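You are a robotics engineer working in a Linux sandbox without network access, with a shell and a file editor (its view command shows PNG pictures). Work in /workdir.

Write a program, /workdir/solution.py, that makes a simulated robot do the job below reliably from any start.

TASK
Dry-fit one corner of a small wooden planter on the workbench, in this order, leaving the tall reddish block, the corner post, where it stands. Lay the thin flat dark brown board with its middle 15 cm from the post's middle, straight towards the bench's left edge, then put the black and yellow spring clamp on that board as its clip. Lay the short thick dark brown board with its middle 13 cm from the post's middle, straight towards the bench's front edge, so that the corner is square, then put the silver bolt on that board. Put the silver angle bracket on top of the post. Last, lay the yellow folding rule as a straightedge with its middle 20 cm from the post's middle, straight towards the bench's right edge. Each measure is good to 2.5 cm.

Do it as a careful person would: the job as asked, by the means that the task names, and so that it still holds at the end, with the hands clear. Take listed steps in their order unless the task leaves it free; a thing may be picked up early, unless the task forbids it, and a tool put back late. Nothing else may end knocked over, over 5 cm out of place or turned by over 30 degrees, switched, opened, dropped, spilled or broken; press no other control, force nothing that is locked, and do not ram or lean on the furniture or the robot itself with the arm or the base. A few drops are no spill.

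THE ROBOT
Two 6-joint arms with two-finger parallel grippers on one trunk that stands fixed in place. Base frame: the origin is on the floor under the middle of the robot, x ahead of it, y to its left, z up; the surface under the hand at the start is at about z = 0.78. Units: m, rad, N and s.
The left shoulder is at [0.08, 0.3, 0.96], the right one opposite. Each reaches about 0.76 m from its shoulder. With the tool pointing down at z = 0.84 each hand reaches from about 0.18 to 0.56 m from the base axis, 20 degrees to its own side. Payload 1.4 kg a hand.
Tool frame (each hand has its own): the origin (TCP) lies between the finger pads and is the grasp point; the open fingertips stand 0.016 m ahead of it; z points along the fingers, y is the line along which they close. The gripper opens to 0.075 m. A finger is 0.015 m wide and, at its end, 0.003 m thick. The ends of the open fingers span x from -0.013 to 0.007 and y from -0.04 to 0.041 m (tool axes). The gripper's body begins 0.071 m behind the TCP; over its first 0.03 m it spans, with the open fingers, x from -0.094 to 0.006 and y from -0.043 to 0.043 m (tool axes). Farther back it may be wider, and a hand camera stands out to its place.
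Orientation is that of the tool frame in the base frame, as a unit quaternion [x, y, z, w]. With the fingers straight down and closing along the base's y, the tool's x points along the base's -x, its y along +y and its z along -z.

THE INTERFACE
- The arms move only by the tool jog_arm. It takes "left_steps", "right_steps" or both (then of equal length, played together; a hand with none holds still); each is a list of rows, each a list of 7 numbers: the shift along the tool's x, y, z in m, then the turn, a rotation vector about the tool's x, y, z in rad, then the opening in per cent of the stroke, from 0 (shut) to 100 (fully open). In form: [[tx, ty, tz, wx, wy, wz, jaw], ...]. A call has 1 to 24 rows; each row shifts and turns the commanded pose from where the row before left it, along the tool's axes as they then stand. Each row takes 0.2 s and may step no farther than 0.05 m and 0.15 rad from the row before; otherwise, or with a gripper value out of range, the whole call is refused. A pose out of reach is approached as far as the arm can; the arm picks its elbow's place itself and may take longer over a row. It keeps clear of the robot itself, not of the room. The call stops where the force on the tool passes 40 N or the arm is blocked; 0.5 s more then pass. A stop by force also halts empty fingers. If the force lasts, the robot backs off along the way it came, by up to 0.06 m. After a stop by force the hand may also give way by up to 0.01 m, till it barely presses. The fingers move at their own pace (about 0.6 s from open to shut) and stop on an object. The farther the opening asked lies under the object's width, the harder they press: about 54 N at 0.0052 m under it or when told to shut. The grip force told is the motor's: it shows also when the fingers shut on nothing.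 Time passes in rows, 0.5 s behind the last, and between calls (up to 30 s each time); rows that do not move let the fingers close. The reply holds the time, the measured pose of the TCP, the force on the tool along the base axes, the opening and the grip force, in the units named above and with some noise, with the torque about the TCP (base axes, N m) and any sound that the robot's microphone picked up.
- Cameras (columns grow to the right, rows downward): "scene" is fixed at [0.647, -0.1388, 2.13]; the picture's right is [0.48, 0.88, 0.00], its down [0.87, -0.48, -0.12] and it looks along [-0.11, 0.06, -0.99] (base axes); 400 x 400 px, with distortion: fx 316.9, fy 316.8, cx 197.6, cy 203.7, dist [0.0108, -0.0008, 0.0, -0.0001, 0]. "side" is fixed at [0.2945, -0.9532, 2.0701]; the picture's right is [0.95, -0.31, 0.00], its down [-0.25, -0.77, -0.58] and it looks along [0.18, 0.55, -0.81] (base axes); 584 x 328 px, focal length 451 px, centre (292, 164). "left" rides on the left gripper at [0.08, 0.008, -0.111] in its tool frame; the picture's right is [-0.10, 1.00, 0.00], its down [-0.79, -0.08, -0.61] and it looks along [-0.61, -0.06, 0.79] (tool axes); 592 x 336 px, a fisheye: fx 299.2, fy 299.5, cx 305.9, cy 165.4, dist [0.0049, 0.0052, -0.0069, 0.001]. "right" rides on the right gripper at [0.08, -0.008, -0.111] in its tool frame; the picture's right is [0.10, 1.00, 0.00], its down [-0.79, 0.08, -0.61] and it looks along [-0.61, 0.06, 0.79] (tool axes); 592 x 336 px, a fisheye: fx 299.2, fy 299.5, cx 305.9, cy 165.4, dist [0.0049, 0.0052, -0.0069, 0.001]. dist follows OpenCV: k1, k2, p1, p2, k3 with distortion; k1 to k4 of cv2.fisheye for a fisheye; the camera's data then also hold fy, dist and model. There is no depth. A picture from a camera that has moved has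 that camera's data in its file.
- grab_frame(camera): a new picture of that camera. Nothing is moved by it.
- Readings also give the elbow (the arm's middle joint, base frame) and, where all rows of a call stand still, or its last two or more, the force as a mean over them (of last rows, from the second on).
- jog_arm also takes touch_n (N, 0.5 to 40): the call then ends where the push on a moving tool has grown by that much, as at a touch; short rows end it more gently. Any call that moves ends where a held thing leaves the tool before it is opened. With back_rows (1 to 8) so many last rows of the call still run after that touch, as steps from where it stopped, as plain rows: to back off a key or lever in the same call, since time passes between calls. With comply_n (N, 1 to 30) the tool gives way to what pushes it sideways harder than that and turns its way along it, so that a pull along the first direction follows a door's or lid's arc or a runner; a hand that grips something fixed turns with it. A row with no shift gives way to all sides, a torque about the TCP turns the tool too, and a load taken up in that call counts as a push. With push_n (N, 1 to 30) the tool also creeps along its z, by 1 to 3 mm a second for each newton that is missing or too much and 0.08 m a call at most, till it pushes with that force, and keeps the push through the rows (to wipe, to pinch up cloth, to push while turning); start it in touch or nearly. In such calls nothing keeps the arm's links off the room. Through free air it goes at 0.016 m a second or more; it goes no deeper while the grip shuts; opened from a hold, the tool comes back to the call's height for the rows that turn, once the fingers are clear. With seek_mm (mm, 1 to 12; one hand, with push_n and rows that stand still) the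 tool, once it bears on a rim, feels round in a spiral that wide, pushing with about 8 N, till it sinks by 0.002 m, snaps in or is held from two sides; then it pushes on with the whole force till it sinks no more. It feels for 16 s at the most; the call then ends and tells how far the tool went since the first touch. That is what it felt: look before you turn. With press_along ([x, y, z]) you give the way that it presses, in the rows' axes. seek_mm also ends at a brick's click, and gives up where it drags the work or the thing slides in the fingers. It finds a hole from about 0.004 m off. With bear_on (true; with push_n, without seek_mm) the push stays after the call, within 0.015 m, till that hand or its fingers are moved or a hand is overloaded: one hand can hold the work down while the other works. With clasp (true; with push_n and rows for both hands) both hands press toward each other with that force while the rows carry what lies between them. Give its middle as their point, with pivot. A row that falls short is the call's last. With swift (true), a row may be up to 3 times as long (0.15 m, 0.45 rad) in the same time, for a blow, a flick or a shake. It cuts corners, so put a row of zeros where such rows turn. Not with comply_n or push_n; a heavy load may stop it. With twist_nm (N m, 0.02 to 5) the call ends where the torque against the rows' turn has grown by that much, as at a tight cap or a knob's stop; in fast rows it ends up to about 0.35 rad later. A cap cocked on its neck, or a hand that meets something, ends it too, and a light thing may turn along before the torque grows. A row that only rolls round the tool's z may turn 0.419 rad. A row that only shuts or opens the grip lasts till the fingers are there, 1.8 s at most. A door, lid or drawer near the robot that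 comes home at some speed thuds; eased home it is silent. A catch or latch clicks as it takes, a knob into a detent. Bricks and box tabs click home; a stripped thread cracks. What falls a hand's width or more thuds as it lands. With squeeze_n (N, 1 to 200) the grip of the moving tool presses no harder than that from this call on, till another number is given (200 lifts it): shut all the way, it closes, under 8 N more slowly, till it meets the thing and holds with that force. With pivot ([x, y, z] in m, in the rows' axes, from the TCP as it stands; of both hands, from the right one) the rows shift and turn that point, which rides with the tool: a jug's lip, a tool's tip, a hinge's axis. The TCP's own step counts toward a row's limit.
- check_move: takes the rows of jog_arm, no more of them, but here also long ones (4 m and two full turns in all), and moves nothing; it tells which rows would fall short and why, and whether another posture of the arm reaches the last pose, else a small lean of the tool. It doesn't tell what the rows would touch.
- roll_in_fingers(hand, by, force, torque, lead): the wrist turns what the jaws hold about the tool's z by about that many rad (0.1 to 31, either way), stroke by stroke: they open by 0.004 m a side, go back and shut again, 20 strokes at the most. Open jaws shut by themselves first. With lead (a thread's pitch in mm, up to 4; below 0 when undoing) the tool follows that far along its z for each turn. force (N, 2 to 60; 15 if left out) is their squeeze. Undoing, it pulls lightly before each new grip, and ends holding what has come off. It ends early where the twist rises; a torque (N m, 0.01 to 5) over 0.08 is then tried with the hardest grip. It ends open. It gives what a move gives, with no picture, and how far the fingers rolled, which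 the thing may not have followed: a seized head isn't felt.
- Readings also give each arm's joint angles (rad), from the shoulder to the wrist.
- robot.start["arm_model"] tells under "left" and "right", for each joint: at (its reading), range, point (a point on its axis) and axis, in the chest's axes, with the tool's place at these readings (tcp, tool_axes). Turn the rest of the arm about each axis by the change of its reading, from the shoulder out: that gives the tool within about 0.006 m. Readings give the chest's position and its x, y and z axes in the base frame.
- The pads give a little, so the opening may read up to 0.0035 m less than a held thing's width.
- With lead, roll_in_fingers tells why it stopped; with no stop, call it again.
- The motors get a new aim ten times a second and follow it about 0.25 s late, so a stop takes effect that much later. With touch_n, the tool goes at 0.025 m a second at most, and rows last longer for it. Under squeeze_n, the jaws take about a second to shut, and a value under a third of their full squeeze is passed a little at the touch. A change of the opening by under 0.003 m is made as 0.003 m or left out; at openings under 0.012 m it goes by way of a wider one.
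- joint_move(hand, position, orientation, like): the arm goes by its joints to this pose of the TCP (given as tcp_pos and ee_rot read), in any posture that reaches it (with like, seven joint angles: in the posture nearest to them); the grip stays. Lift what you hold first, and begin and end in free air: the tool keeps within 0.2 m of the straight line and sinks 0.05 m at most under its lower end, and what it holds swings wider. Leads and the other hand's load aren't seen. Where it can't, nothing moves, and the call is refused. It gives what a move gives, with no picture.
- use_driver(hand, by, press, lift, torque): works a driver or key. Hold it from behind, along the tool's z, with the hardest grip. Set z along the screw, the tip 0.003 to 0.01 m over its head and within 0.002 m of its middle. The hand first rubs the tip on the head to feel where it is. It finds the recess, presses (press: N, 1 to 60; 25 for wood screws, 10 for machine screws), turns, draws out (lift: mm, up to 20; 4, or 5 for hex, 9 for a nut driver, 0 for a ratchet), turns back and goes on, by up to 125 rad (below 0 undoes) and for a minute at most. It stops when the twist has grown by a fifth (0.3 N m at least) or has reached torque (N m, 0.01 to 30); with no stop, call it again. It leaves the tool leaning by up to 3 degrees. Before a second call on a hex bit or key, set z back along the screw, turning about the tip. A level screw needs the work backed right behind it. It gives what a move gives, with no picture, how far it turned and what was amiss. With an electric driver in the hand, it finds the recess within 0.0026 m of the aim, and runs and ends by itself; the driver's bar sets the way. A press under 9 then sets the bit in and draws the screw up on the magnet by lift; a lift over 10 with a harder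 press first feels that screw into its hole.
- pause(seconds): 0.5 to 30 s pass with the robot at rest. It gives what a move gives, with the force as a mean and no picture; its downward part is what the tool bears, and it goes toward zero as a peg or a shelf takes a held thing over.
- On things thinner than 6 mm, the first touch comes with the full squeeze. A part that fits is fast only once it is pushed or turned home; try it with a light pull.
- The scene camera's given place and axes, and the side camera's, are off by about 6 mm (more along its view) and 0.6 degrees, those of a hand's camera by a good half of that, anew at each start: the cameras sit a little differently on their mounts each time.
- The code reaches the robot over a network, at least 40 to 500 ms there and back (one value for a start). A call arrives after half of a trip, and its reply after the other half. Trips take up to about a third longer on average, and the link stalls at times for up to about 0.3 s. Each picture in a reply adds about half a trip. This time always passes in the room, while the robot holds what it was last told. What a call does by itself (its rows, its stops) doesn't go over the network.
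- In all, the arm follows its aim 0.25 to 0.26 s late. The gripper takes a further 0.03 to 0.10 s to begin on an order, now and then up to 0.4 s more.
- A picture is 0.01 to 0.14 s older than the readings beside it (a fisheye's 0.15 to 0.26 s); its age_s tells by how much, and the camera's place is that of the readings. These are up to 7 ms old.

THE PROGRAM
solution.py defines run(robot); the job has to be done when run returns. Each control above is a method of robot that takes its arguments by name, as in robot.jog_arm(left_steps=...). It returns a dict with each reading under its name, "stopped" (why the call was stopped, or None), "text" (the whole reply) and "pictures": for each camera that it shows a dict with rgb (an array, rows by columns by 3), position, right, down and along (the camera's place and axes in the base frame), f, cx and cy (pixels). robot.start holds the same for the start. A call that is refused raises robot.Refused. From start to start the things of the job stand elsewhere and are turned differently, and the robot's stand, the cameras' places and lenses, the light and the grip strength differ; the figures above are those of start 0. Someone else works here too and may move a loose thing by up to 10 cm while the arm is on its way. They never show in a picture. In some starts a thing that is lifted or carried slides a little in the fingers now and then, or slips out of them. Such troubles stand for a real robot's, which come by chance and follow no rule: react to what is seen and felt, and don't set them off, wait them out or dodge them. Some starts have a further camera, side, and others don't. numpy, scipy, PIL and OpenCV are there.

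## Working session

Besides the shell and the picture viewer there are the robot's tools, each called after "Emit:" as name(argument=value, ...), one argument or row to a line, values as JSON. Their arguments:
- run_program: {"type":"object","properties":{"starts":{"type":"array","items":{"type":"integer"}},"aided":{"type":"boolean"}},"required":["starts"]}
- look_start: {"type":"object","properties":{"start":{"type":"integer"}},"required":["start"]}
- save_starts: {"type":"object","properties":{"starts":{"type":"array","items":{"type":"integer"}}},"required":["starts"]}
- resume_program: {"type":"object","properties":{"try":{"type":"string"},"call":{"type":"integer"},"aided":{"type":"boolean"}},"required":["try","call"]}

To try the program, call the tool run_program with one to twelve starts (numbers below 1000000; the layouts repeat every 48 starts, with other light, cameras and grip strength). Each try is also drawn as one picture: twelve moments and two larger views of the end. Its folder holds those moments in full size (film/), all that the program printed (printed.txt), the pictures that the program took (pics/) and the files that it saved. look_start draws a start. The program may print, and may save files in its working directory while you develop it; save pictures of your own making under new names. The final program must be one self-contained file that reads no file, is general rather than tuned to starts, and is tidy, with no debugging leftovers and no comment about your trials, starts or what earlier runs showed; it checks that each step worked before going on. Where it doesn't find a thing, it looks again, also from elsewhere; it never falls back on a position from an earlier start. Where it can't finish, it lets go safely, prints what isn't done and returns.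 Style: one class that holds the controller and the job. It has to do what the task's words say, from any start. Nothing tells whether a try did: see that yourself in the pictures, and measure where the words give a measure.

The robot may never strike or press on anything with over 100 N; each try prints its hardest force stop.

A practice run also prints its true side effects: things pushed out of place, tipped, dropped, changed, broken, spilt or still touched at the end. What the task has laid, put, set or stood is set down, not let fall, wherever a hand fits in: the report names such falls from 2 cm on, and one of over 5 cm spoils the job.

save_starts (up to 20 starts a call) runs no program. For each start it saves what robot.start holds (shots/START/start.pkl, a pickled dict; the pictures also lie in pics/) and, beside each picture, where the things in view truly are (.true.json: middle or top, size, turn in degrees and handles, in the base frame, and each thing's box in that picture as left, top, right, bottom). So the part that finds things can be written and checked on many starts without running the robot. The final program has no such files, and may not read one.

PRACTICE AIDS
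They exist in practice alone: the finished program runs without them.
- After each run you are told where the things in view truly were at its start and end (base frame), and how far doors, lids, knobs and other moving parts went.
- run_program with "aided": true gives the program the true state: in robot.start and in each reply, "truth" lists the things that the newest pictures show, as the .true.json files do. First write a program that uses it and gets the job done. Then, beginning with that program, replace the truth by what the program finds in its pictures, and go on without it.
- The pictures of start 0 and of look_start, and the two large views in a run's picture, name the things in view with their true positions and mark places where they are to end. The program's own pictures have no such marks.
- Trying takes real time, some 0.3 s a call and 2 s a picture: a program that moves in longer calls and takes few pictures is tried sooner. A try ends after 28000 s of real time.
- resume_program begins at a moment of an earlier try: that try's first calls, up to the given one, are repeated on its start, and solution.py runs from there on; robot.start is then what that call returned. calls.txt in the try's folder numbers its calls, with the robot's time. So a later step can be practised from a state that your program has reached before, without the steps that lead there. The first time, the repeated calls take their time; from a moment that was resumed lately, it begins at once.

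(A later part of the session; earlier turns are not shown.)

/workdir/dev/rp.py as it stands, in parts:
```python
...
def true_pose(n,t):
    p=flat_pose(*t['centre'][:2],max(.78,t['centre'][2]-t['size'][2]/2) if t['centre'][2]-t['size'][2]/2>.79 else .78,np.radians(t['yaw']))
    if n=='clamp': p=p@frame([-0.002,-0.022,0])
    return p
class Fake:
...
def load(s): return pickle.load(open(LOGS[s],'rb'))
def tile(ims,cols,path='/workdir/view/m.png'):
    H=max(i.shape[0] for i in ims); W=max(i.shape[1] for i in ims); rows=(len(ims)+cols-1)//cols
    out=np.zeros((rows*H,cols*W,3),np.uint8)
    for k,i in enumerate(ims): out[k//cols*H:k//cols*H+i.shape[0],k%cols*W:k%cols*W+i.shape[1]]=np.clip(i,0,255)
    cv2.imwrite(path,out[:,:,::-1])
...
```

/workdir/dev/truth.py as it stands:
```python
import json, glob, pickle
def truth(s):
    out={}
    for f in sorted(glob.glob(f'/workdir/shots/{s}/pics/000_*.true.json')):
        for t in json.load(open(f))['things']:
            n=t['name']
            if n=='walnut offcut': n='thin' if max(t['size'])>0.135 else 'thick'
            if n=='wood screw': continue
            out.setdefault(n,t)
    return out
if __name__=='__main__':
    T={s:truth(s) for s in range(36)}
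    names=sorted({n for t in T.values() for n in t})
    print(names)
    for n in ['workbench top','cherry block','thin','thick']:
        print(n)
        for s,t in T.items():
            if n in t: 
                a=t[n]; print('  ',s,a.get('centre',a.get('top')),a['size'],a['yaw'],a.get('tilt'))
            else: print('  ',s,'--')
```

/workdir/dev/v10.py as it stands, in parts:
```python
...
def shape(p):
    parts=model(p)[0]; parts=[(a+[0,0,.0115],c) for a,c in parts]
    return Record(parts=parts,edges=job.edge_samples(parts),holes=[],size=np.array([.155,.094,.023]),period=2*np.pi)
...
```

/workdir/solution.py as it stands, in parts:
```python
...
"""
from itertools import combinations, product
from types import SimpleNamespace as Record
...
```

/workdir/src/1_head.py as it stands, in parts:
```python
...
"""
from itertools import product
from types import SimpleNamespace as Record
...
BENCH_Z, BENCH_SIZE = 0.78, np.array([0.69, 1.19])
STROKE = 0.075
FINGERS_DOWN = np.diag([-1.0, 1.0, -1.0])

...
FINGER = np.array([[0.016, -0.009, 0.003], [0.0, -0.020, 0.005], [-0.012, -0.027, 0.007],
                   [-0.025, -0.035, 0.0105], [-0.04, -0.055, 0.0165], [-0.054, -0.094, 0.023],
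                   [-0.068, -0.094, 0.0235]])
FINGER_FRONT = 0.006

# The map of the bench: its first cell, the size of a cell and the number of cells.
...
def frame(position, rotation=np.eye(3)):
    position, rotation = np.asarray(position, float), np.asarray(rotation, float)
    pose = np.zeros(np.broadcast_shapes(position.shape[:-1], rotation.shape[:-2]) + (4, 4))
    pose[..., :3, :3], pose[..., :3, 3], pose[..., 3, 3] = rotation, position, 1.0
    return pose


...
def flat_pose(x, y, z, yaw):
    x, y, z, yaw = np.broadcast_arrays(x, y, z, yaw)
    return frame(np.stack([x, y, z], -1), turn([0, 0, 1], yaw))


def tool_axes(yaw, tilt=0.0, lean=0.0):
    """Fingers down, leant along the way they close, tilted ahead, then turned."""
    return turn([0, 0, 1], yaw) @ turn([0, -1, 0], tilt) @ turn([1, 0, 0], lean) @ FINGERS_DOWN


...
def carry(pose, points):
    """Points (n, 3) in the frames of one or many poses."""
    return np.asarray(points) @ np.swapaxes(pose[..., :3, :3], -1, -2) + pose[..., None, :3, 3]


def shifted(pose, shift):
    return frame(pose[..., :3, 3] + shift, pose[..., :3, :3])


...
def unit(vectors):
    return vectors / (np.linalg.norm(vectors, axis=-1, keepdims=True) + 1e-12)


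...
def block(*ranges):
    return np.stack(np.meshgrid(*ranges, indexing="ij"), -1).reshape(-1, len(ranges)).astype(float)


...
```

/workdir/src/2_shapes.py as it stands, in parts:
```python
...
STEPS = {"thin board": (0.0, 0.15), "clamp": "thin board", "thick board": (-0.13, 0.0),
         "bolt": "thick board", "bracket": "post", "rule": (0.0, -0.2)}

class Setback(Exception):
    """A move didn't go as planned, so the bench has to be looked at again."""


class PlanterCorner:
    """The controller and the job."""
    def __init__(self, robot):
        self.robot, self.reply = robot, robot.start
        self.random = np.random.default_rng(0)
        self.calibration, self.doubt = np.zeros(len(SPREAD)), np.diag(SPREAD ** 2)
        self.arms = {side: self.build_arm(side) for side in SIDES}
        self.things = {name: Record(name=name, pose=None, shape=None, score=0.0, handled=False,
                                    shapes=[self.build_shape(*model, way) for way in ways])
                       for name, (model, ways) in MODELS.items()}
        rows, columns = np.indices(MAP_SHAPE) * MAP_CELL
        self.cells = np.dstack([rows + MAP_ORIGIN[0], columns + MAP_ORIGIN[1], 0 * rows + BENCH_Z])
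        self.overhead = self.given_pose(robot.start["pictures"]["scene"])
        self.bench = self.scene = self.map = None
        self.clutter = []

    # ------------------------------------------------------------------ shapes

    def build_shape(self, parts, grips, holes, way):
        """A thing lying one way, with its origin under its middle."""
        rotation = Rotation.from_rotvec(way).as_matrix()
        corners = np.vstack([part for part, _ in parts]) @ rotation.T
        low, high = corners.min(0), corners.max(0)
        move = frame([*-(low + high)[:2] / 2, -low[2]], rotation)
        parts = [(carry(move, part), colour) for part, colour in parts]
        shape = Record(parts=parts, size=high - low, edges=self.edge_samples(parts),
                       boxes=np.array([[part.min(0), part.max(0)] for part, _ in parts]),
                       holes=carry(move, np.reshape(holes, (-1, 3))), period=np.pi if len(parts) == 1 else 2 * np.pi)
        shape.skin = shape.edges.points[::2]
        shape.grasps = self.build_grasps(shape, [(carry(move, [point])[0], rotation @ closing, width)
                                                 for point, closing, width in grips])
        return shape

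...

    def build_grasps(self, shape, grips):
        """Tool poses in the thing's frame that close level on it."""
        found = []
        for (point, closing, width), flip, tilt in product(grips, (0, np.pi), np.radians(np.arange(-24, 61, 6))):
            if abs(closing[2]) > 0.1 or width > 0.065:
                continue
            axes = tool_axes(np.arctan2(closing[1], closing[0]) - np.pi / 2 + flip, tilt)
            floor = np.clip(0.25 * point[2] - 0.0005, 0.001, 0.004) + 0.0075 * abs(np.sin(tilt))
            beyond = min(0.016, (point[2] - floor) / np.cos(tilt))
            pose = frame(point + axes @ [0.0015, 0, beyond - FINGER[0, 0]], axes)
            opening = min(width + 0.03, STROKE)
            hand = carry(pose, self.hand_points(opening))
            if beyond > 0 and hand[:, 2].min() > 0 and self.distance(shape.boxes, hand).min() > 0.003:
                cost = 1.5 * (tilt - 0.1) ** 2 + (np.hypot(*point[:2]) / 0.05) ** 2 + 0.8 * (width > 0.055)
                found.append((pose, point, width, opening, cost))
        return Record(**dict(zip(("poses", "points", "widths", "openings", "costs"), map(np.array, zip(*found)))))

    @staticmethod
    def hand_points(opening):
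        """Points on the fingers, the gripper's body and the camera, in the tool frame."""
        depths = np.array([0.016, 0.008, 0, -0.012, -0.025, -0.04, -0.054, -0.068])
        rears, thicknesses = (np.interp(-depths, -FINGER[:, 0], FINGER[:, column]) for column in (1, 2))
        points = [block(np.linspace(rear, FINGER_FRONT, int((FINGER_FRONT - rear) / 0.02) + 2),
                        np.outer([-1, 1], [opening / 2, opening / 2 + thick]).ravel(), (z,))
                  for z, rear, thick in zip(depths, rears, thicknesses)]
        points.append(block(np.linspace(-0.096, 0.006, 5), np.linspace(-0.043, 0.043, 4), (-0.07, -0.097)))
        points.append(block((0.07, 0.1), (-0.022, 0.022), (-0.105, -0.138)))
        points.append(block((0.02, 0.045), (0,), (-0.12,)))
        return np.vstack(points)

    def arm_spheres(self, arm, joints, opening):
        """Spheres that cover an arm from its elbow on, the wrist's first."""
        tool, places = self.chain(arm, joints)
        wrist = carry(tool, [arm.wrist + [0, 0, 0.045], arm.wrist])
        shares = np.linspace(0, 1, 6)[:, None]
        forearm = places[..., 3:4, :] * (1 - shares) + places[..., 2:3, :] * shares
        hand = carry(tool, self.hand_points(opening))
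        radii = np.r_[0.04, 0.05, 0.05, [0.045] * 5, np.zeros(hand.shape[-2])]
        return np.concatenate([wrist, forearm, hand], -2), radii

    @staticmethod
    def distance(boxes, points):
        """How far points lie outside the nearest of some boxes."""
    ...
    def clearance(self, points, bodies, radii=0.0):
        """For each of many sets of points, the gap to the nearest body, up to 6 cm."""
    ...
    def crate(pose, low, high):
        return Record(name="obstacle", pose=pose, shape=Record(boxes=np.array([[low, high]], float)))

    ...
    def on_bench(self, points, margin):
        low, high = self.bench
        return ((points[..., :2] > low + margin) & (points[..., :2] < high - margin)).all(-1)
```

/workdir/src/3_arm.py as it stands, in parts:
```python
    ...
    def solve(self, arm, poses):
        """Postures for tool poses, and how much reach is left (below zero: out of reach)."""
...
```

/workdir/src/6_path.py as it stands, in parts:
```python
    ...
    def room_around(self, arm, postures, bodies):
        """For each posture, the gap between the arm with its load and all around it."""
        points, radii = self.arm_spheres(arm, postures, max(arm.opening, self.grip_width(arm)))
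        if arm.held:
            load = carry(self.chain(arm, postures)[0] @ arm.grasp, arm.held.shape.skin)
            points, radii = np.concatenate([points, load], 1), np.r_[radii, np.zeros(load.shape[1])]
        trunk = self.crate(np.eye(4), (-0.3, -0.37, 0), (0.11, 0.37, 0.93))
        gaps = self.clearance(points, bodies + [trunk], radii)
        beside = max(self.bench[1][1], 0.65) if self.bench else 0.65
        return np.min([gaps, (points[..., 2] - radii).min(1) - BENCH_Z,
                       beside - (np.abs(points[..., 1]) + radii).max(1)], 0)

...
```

```bash
cd /workdir
python - <<'E'
p='/workdir/src/2_shapes.py'; s=open(p).read()
s=s.replace('''        shape.skin = shape.edges.points[::2]
''','''        shape.skin = np.vstack([shape.edges.points[::2]] + [
            block(*[np.arange(start + 0.008, end - 0.004, 0.014) for start, end in box.T[:2]], box[:1, 2])
            for box in shape.boxes])
''')
a=s.index("    def build_grasps("); b=s.index("    def arm_spheres(")
s=s[:a]+'''    def build_grasps(self, shape, grips):
        """Ways to take a thing, in its own frame: the tool's pose as it closes and once it holds."""
        found = []
        for (point, closing, width), flip, tilt, lean, spare in product(
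                grips, (0, np.pi), np.radians(np.arange(-24, 61, 6)), np.radians([0, -8, 8, -16, 16]), (0.034, 0.014)):
            opening, yaw = min(width + spare, STROKE), np.arctan2(closing[1], closing[0]) - np.pi / 2 + flip
            floor = np.clip(0.25 * point[2] - 0.0005, 0.001, 0.004) + 0.0075 * abs(np.sin(tilt))
            beyond = min(0.016, (point[2] - floor - opening / 2 * abs(np.sin(lean))) / np.cos(tilt))
            if abs(closing[2]) < 0.1 and width < 0.065 and beyond > 0 and abs(tilt * lean) < 0.06:
                pose, hold = (frame(point + axes @ [0.0015, 0, beyond - FINGER[0, 0]], axes)
                              for axes in (tool_axes(yaw, tilt, lean), tool_axes(yaw, tilt)))
                cost = (2 * (tilt - 0.1) ** 2 + (np.hypot(*point[:2]) / 0.05) ** 2 + 14 * abs(lean)
                        + 1.5 * (spare < 0.02) + 1.5 * (abs(closing[0]) > 0.9))
                found.append((pose, hold, width, opening, cost))
        poses, holds, widths, openings, costs = map(np.array, zip(*found))
        hand = carry(poses, self.hand_points(openings))
        free = (hand[..., 2].min(1) > 0) & (self.distance(shape.boxes, hand).min(1) > 0.003)
        free &= hand[:, -CAMERA_POINTS:, 2].min(1) > 0.008
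        ways = np.stack([np.tile([0, 0, 1.0], (len(poses), 1)), unit([0, 0, 0.3] - poses[:, :3, 2])], 1)
        outline = np.array([[shape.boxes[:, 0].min(0), shape.boxes[:, 1].max(0)]])
        lengths = np.full(ways.shape[:2], 0.035)
        for _ in range(8):
            moved = hand[:, None] + (ways * lengths[..., None])[:, :, None]
            lengths += 0.008 * (self.distance(outline, moved).min(2) < 0.016)
        return Record(poses=poses[free], holds=holds[free], exits=(ways * lengths[..., None])[free],
                      widths=widths[free], openings=openings[free], costs=costs[free])

    @staticmethod
    def hand_points(opening):
        """Points on the fingers, the gripper's body and last the camera, in the tool frame."""
        depths = np.array([0.016, 0.008, 0, -0.012, -0.025, -0.04, -0.054, -0.068])
        rears, thicknesses = (np.interp(-depths, -FINGER[:, 0], FINGER[:, column]) for column in (1, 2))
        fingers = np.vstack([block(np.linspace(rear, FINGER_FRONT, int((FINGER_FRONT - rear) / 0.02) + 2),
                                   (-thick, -1e-6, 1e-6, thick), (z,))
                             for z, rear, thick in zip(depths, rears, thicknesses)])
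        points = np.vstack([fingers, block(np.linspace(-0.096, 0.006, 5), np.linspace(-0.043, 0.043, 4), (-0.07, -0.097)),
                            block((0.02, 0.045), (0,), (-0.12,)), block((0.07, 0.1), (-0.022, 0.022), (-0.105, -0.138))])
        outward = np.sign(points) * [0, 0.5, 0] * (np.arange(len(points)) < len(fingers))[:, None]
        return points + np.multiply.outer(opening, outward)

'''+s[b:]
s=s.replace("score=0.0, handled=False,","handled=False, checked=False,")
s=s.replace("        self.clutter = []\n\n    # ---","        self.clutter, self.views, self.done = [], [], set()\n\n    # ---")
s=s.replace('''class Setback(''','''# The point of a thing that goes over the middle of the one it is put on.
SEATS = {"clamp": (0.0, 0.01), "bolt": (-0.003, 0.0), "bracket": (-0.006, 0.0)}


class Setback(''')
open(p,'w').write(s)
p='/workdir/src/1_head.py'; s=open(p).read()
s=s.replace("FINGER_FRONT = 0.006\n","FINGER_FRONT, CAMERA_POINTS = 0.006, 8\n")
s=s.replace("from itertools import product","from itertools import combinations, product")
open(p,'w').write(s)
E
cat > src/7_plan.py <<'E'
    # ------------------------------------------------------------------ planning

    def strain(self, arm, tools):
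        """Postures for tool poses and their cost, infinite where they are out of reach."""
        postures, reach = self.solve(arm, tools)
        cost = 0.02 / np.maximum(reach, 1e-3) + 0.8 * (postures[..., 4] - np.pi / 2) ** 2 + 0.1 * postures[..., 5] ** 2
        return postures, np.where(reach > 0.004, cost, np.inf)

    @staticmethod
    def crowding(gaps):
        return np.where(gaps > 0.004, (0.014 / np.maximum(gaps, 0.004)) ** 2, np.inf)

    def pose_cost(self, arm, tools, openings, bodies):
        postures, cost = self.strain(arm, tools)
        near = np.isfinite(cost)
        if near.any():
            points, radii = self.arm_spheres(arm, postures[near], openings[near])
            above = (points[..., 2] - radii)[:, radii > 0].min(1) - BENCH_Z
            cost[near] += self.crowding(np.minimum(self.clearance(points, bodies + [self.trunk], radii), above))
        return cost

    def station_cost(self, arm, tools, exits, openings, bodies):
        """The cost of working at tool poses, and for each the best of its shifts to a pose in free air."""
        cost, leaving = self.pose_cost(arm, tools, openings, bodies), np.full(exits.shape[:2], np.inf)
        near = np.isfinite(cost)
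        for k in range(exits.shape[1]):
            leaving[near, k] = 0.2 * k + np.max([
                self.pose_cost(arm, shifted(tools[near], share * exits[near, k]), openings[near], bodies)
                for share in (0.5, 1)], 0)
        return np.maximum(cost, leaving.min(1)), exits[np.arange(len(exits)), leaving.argmin(1)]

    def surroundings(self, thing, ignored=()):
        """What a hand at a thing has to keep off. It may come close to the top of the thing's base."""
        base = self.things.get(STEPS[thing.name])
        if base is None or base.pose is None or base.name in ignored:
            return self.bodies(thing.name, *ignored)
        low, high = base.shape.boxes[0]
        return self.bodies(thing.name, base.name, *ignored) + [self.crate(base.pose, low, high - [0, 0, 0.012])]

    def target(self, name):
        """The pose on the bench that the job gives to a board or the rule."""
        ahead, left = STEPS[name]
        return flat_pose(*(self.things["post"].pose[:2, 3] + [ahead, left]), BENCH_Z, np.arctan2(left, ahead))

    def lane(self, thing, bodies):
        """Poses from a plank's target back towards the robot, with the cost of pushing it home from each."""
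        poses = shifted(self.target(thing.name), np.outer(np.arange(26), [-0.01, 0, 0]))
        skins = carry(poses, thing.shape.skin)
        gaps = np.minimum(self.clearance(skins, [body for body in bodies if body.name in self.things]),
                          self.clearance(skins, self.clutter) + 0.025)
        lane = Record(poses=poses, lying=self.crowding(gaps), pushing=np.full(len(poses), np.inf))
        if STEPS[thing.name][1]:
            axes = tool_axes(0, PUSH_TILT)
            corner = [-thing.shape.size[1] / 2, 0, 0.003 + (FINGER_FRONT - FINGER[0, 1]) * np.sin(PUSH_TILT)]
            lane.tools = frame(poses[:, :3, 3] + corner - axes @ [FINGER[0, 1], 0, FINGER[0, 0]], axes)
            lane.arm = self.arms["left" if STEPS[thing.name][1] > 0 else "right"]
            cost = self.pose_cost(lane.arm, lane.tools, np.full(len(poses), STROKE), bodies)
            lane.pushing[:-2] = np.maximum.accumulate(cost + lane.lying)[2:]
        return lane

    def goals(self, thing, bodies):
        """The poses in which a thing may be set down for its step, and their costs."""
        base = self.things.get(STEPS[thing.name])
        if base is None:
            lane = self.lane(thing, bodies)
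            costs = np.r_[lane.lying[:2] + [0, 1.5], np.inf, lane.pushing[3:] + 3 + 0.1 * np.arange(3, len(lane.poses))]
            return Record(poses=lane.poses, costs=costs)
        yaw, x, y = block(np.radians(np.arange(0, 360, 10)), *[(-0.012, 0, 0.012) if base.name == "post" else (0,)] * 2).T
        poses = base.pose @ flat_pose(x, y, base.shape.size[2], yaw) @ frame([*np.negative(SEATS[thing.name]), 0])
        askew = np.abs({"clamp": np.cos(yaw), "bolt": np.sin(yaw), "bracket": 0 * yaw}[thing.name])
        gaps = self.clearance(carry(poses, thing.shape.skin), [body for body in bodies if body.pose is not base.pose])
        return Record(poses=poses, costs=np.where(askew < 0.8, 4 * askew ** 2 + 80 * np.hypot(x, y), np.inf) + self.crowding(gaps))

    def free_spots(self, thing):
        """Poses on the bench where a thing is out of the way of all that is still to do."""
        x, y, yaw = block(np.arange(0.31, 0.62, 0.04), np.arange(-0.44, 0.49, 0.04), np.arange(0, thing.shape.period, np.pi / 6)).T
        poses = flat_pose(x, y, BENCH_Z, yaw)
        skins = carry(poses, thing.shape.skin[::3])
        taken = self.bodies(thing.name)
        for name, step in STEPS.items():
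            if name not in self.done and name != thing.name and not isinstance(step, str):
                half = np.abs(self.target(name)[:2, :2]) @ self.things[name].shape.size[:2] / 2
                middle = frame(self.target(name)[:3, 3])
                taken.append(self.crate(middle, (*-half, 0), (*half, 0.1)))
                if step[1] and name == self.next_step() and middle[0, 3] > 0.55:
                    taken += [self.crate(middle, (0.5 - middle[0, 3], -half[1], 0), (*half, 0.1)),
                              self.crate(middle, (0.3 - middle[0, 3], -0.04, 0), (0, 0.04, 0.1))]
        gaps = self.clearance(skins, taken)
        free = (gaps > 0.018) & self.on_bench(skins, -0.01).all(1) & self.on_bench(poses[:, :3, 3], 0.06)
        costs = (0.04 / np.maximum(gaps, 0.018)) ** 2 + 4 * np.linalg.norm(poses[:, :2, 3] - thing.pose[:2, 3], axis=1)
        return Record(poses=poses[free], costs=costs[free])

    def best_setting(self, arm, grasps, costs, goals, bodies):
        """The cheapest pair of a grasp and a goal that an arm can serve, or None."""
        usable, open_goals = np.flatnonzero(np.isfinite(costs)), np.flatnonzero(np.isfinite(goals.costs))
        usable = usable[np.argsort(costs[usable])[:600 if len(open_goals) < 100 else 200]]
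        open_goals = open_goals[np.argsort(goals.costs[open_goals])[:500]]
        if not len(usable) or not len(open_goals):
            return None
        goal, grasp = (index.ravel() for index in np.meshgrid(open_goals, usable))
        tools, known = goals.poses[goal] @ grasps.holds[grasp], goals.costs[goal] + costs[grasp]
        least, best = known + self.strain(arm, tools)[1], None
        for batch in np.array_split(np.argsort(least)[:6000], 15):
            if not len(batch) or least[batch[0]] >= (best.cost - 0.3 if best else np.inf):
                break
            exits = grasps.exits[grasp[batch]] @ np.swapaxes(goals.poses[goal[batch], :3, :3], 1, 2)
            cost, exits = self.station_cost(arm, tools[batch], exits, grasps.openings[grasp[batch]], bodies)
            k = (cost + known[batch]).argmin()
            if cost[k] + known[batch[k]] < (best.cost if best else np.inf):
                best = Record(arm=arm, cost=cost[k] + known[batch[k]], grasp=grasp[batch[k]],
                              goal=goals.poses[goal[batch[k]]], exit=exits[k])
        return best

    def plan_transfer(self, thing, goals, bodies):
        """The cheapest way to take a thing and set it down at one of some goals, or None."""
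        grasps, plans = thing.shape.grasps, []
        for arm in self.arms.values():
            costs, exits = self.station_cost(arm, thing.pose @ grasps.poses, grasps.exits @ thing.pose[:3, :3].T,
                                             grasps.openings, bodies)
            plan = self.best_setting(arm, grasps, costs + grasps.costs, goals, bodies)
            if plan:
                plan.thing, plan.goals, plan.entry = thing, goals, exits[plan.grasp]
                plans.append(plan)
        return min(plans, key=lambda plan: plan.cost, default=None)

    def onward_costs(self, thing, spots, goals, bodies):
        """Roughly what it would cost to take a thing on from each of some spots to its goals."""
        grasps, onward = thing.shape.grasps, np.full(len(spots.poses), np.inf)
        plain = np.flatnonzero(np.abs(grasps.poses - grasps.holds).max((1, 2)) < 1e-6)
        plain, open_goals = plain[np.argsort(grasps.costs[plain])[:200]], np.argsort(goals.costs)[:150]
        for arm in self.arms.values():
            tools = goals.poses[open_goals, None] @ grasps.holds[plain]
            costs = self.strain(arm, tools)[1] + goals.costs[open_goals, None]
            tools = tools[costs.argmin(0), np.arange(len(plain))]
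            costs = costs.min(0) + grasps.costs[plain] + self.pose_cost(arm, tools, grasps.openings[plain], bodies)
            best = np.argsort(costs)[:24]
            taking = self.strain(arm, spots.poses[:, None] @ grasps.poses[plain[best]])[1]
            onward = np.minimum(onward, (taking + costs[best]).min(1))
        return onward

    def plan_stopover(self, thing, goals, bodies):
        """A move to a free spot from which a thing can be taken on to its goals, or None."""
        spots = self.free_spots(thing)
        spots.costs += self.onward_costs(thing, spots, goals, bodies)
        return self.plan_transfer(thing, spots, bodies)

    def plan_clearing(self, thing):
        """A move that takes a thing out of the way, or None."""
        spots, bodies = self.free_spots(thing), self.surroundings(thing)
        spots.costs += 20 * (np.linalg.norm(spots.poses[:, :2, 3] - thing.pose[:2, 3], axis=1) < 0.06)
        base = self.things.get(STEPS[thing.name])
        if base and base.name in STEPS:
            now, base.pose = base.pose, self.target(base.name)
            spots.costs += 0.5 * np.minimum(self.onward_costs(thing, spots, self.goals(thing, []), []), 20)
            base.pose = now
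        return self.plan_transfer(thing, spots, bodies)

    def plan_step(self, thing):
        """The next move for a thing's step: straight there, by a stopover, or first clearing the way."""
        movable = [other for other in self.bodies(thing.name) if other.name in STEPS and other.name not in self.done]
        riders = [other for other in self.bodies(thing.name) if STEPS.get(other.name) == thing.name and other.pose[2, 3] > BENCH_Z]
        if riders:
            return self.plan_clearing(riders[0])
        best, best_cost = None, np.inf
        for blockers in (group for count in range(3) for group in combinations(movable, count)):
            bodies = self.surroundings(thing, [other.name for other in blockers])
            for planner, extra in ((self.plan_transfer, 8 * len(blockers)), (self.plan_stopover, 8 * len(blockers) + 5)):
                if best_cost > extra + 8:
                    plan = planner(thing, self.goals(thing, bodies), bodies)
                    cost = plan.cost + extra if plan else np.inf
                    if cost < best_cost and blockers:
                        plan = next(filter(None, map(self.plan_clearing, blockers)), None)
                    if plan and cost < best_cost:
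                        best, best_cost = plan, cost
        return best

    def next_step(self):
        return next((name for name in STEPS if name not in self.done), None)
E
python - <<'E'
p='/workdir/src/1_head.py'; s=open(p).read()
s=s.replace("STROKE = 0.075\n","STROKE, PUSH_TILT = 0.075, np.radians(41)\n")
open(p,'w').write(s)
p='/workdir/src/2_shapes.py'; s=open(p).read()
s=s.replace("        self.bench = self.scene = self.map = None\n","        self.trunk = self.crate(np.eye(4), (-0.3, -0.37, 0), (0.11, 0.37, 0.93))\n        self.bench = self.map = None\n")
open(p,'w').write(s)
p='/workdir/src/6_path.py'; s=open(p).read()
s=s.replace("""        trunk = self.crate(np.eye(4), (-0.3, -0.37, 0), (0.11, 0.37, 0.93))
        gaps = self.clearance(points, bodies + [trunk], radii)""","""        gaps = self.clearance(points, bodies + [self.trunk], radii)""")
open(p,'w').write(s)
E
cat > dev/p1.py <<'E'
from rp import *
from truth import truth
import time
t0=time.time(); job=PlanterCorner(Fake(pickle.load(open('/workdir/shots/0/start.pkl','rb'))))
if sys.argv[1]=='0': print(time.time()-t0,{n:[len(sh.grasps.poses) for sh in t.shapes] for n,t in job.things.items()},job.arms['left'].limits.round(2).tolist())
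K={'post':'cherry block','thin board':'thin','thick board':'thick','rule':'folding rule','clamp':'spring clamp','bracket':'angle bracket','bolt':'bolt'}
def setup(s):
    T=truth(s); job.done=set(); c=np.array(T['workbench top']['top'][:2]); job.bench=c-BENCH_SIZE/2,c+BENCH_SIZE/2
    for n,k in K.items():
        if k not in T: return False
        th=job.things[n]; th.shape=th.shapes[0]; th.pose=true_pose(n,T[k])
    job.clutter=[job.crate(flat_pose(*T['peg holder']['centre'][:2],.78,.08),(-.045,-.095,0),(.045,.095,.1))] if 'peg holder' in T else []
    return True
def desc(p):
    g=p.thing.shape.grasps; z=g.holds[p.grasp]; tilt=np.degrees(np.arcsin(-z[2,0])); lean=np.degrees(np.arcsin(abs(g.poses[p.grasp][2,1])))
    return '%s%s t%.0f%s%s c%.0f'%(p.thing.name[:5],p.arm.side[0].upper(),tilt,' l%.0f'%lean if lean>1 else '',' N' if g.openings[p.grasp]-g.widths[p.grasp]<.0145 else '',p.cost)
if __name__=='__main__':
  for s in map(int,sys.argv[1:]):
    if not setup(s): print(s,'incomplete'); continue
    line='%2d post %.2f %.2f:'%(s,*job.things['post'].pose[:2,3]); t0=time.time()
    for n in STEPS:
        th=job.things[n]
        for k in range(5):
            p=job.plan_step(th)
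            if p is None: line+=' | FAIL '+n; break
            p.thing.pose=p.goal; line+=' | '+desc(p)
            if p.thing is th and (p.goal[2,3]>.79 or (not isinstance(STEPS[n],str) and len(p.goals.poses)==26)):
                if p.goal[2,3]<.79:
                    d=job.target(n)[0,3]-p.goal[0,3]
                    if d>.02: line+=' push%.0f'%(d*100); th.pose=job.target(n)
                break
            line+=' ASIDE'
        job.done.add(n)
    print(line,'%.0fs'%(time.time()-t0),flush=True)
E
cd dev; export OMP_NUM_THREADS=1; (timeout 550 python p1.py 0 1 2 3 4 5 6 7 8 > /tmp/a.txt 2>&1 &  timeout 550 python p1.py 9 10 16 17 22 25 30 31 33 > /tmp/b.txt 2>&1; wait); cat /tmp/a.txt /tmp/b.txt
```

```text
Traceback (most recent call last):
  File "/workdir/dev/p1.py", line 4, in <module>
    t0=time.time(); job=PlanterCorner(Fake(pickle.load(open('/workdir/shots/0/start.pkl','rb'))))
                        ~~~~~~~~~~~~~^^^^^^^^^^^^^^^^^^^^^^^^^^^^^^^^^^^^^^^^^^^^^^^^^^^^^^^^^^^^
  File "prog", line 194, in __init__
  File "prog", line 218, in build_shape
  File "prog", line 255, in build_grasps
ValueError: not enough values to unpack (expected 5, got 0)
Traceback (most recent call last):
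  File "/workdir/dev/p1.py", line 4, in <module>
    t0=time.time(); job=PlanterCorner(Fake(pickle.load(open('/workdir/shots/0/start.pkl','rb'))))
                        ~~~~~~~~~~~~~^^^^^^^^^^^^^^^^^^^^^^^^^^^^^^^^^^^^^^^^^^^^^^^^^^^^^^^^^^^^
  File "prog", line 194, in __init__
  File "prog", line 218, in build_shape
  File "prog", line 255, in build_grasps
ValueError: not enough values to unpack (expected 5, got 0)
```

```bash
cd /workdir; ls src dev; wc -l src/*
```

```text
dev:
cam.py
col1.py
collect.py
explore1.py
explore2.py
explore3.py
fing.py
fit1.py
kin.py
kin0.py
logger.py
montage.py
or1.py
ov1.py
ov2.py
ov3.py
ov4.py
p1.py
park.py
r3.txt
r7.txt
reg.py
reg_7.pkl
rp.py
t2.py
truth.py
v1.py
v10.py
v11.py
v2.py
v3.py
v4.py
v5.py
v6.py
v7.py
v8.py
v9.py

src:
1_head.py
2_shapes.py
3_arm.py
4_cam.py
5_find.py
6_path.py
7_plan.py
  125 src/1_head.py
  199 src/2_shapes.py
  148 src/3_arm.py
  220 src/4_cam.py
  191 src/5_find.py
   88 src/6_path.py
  178 src/7_plan.py
 1149 total
```

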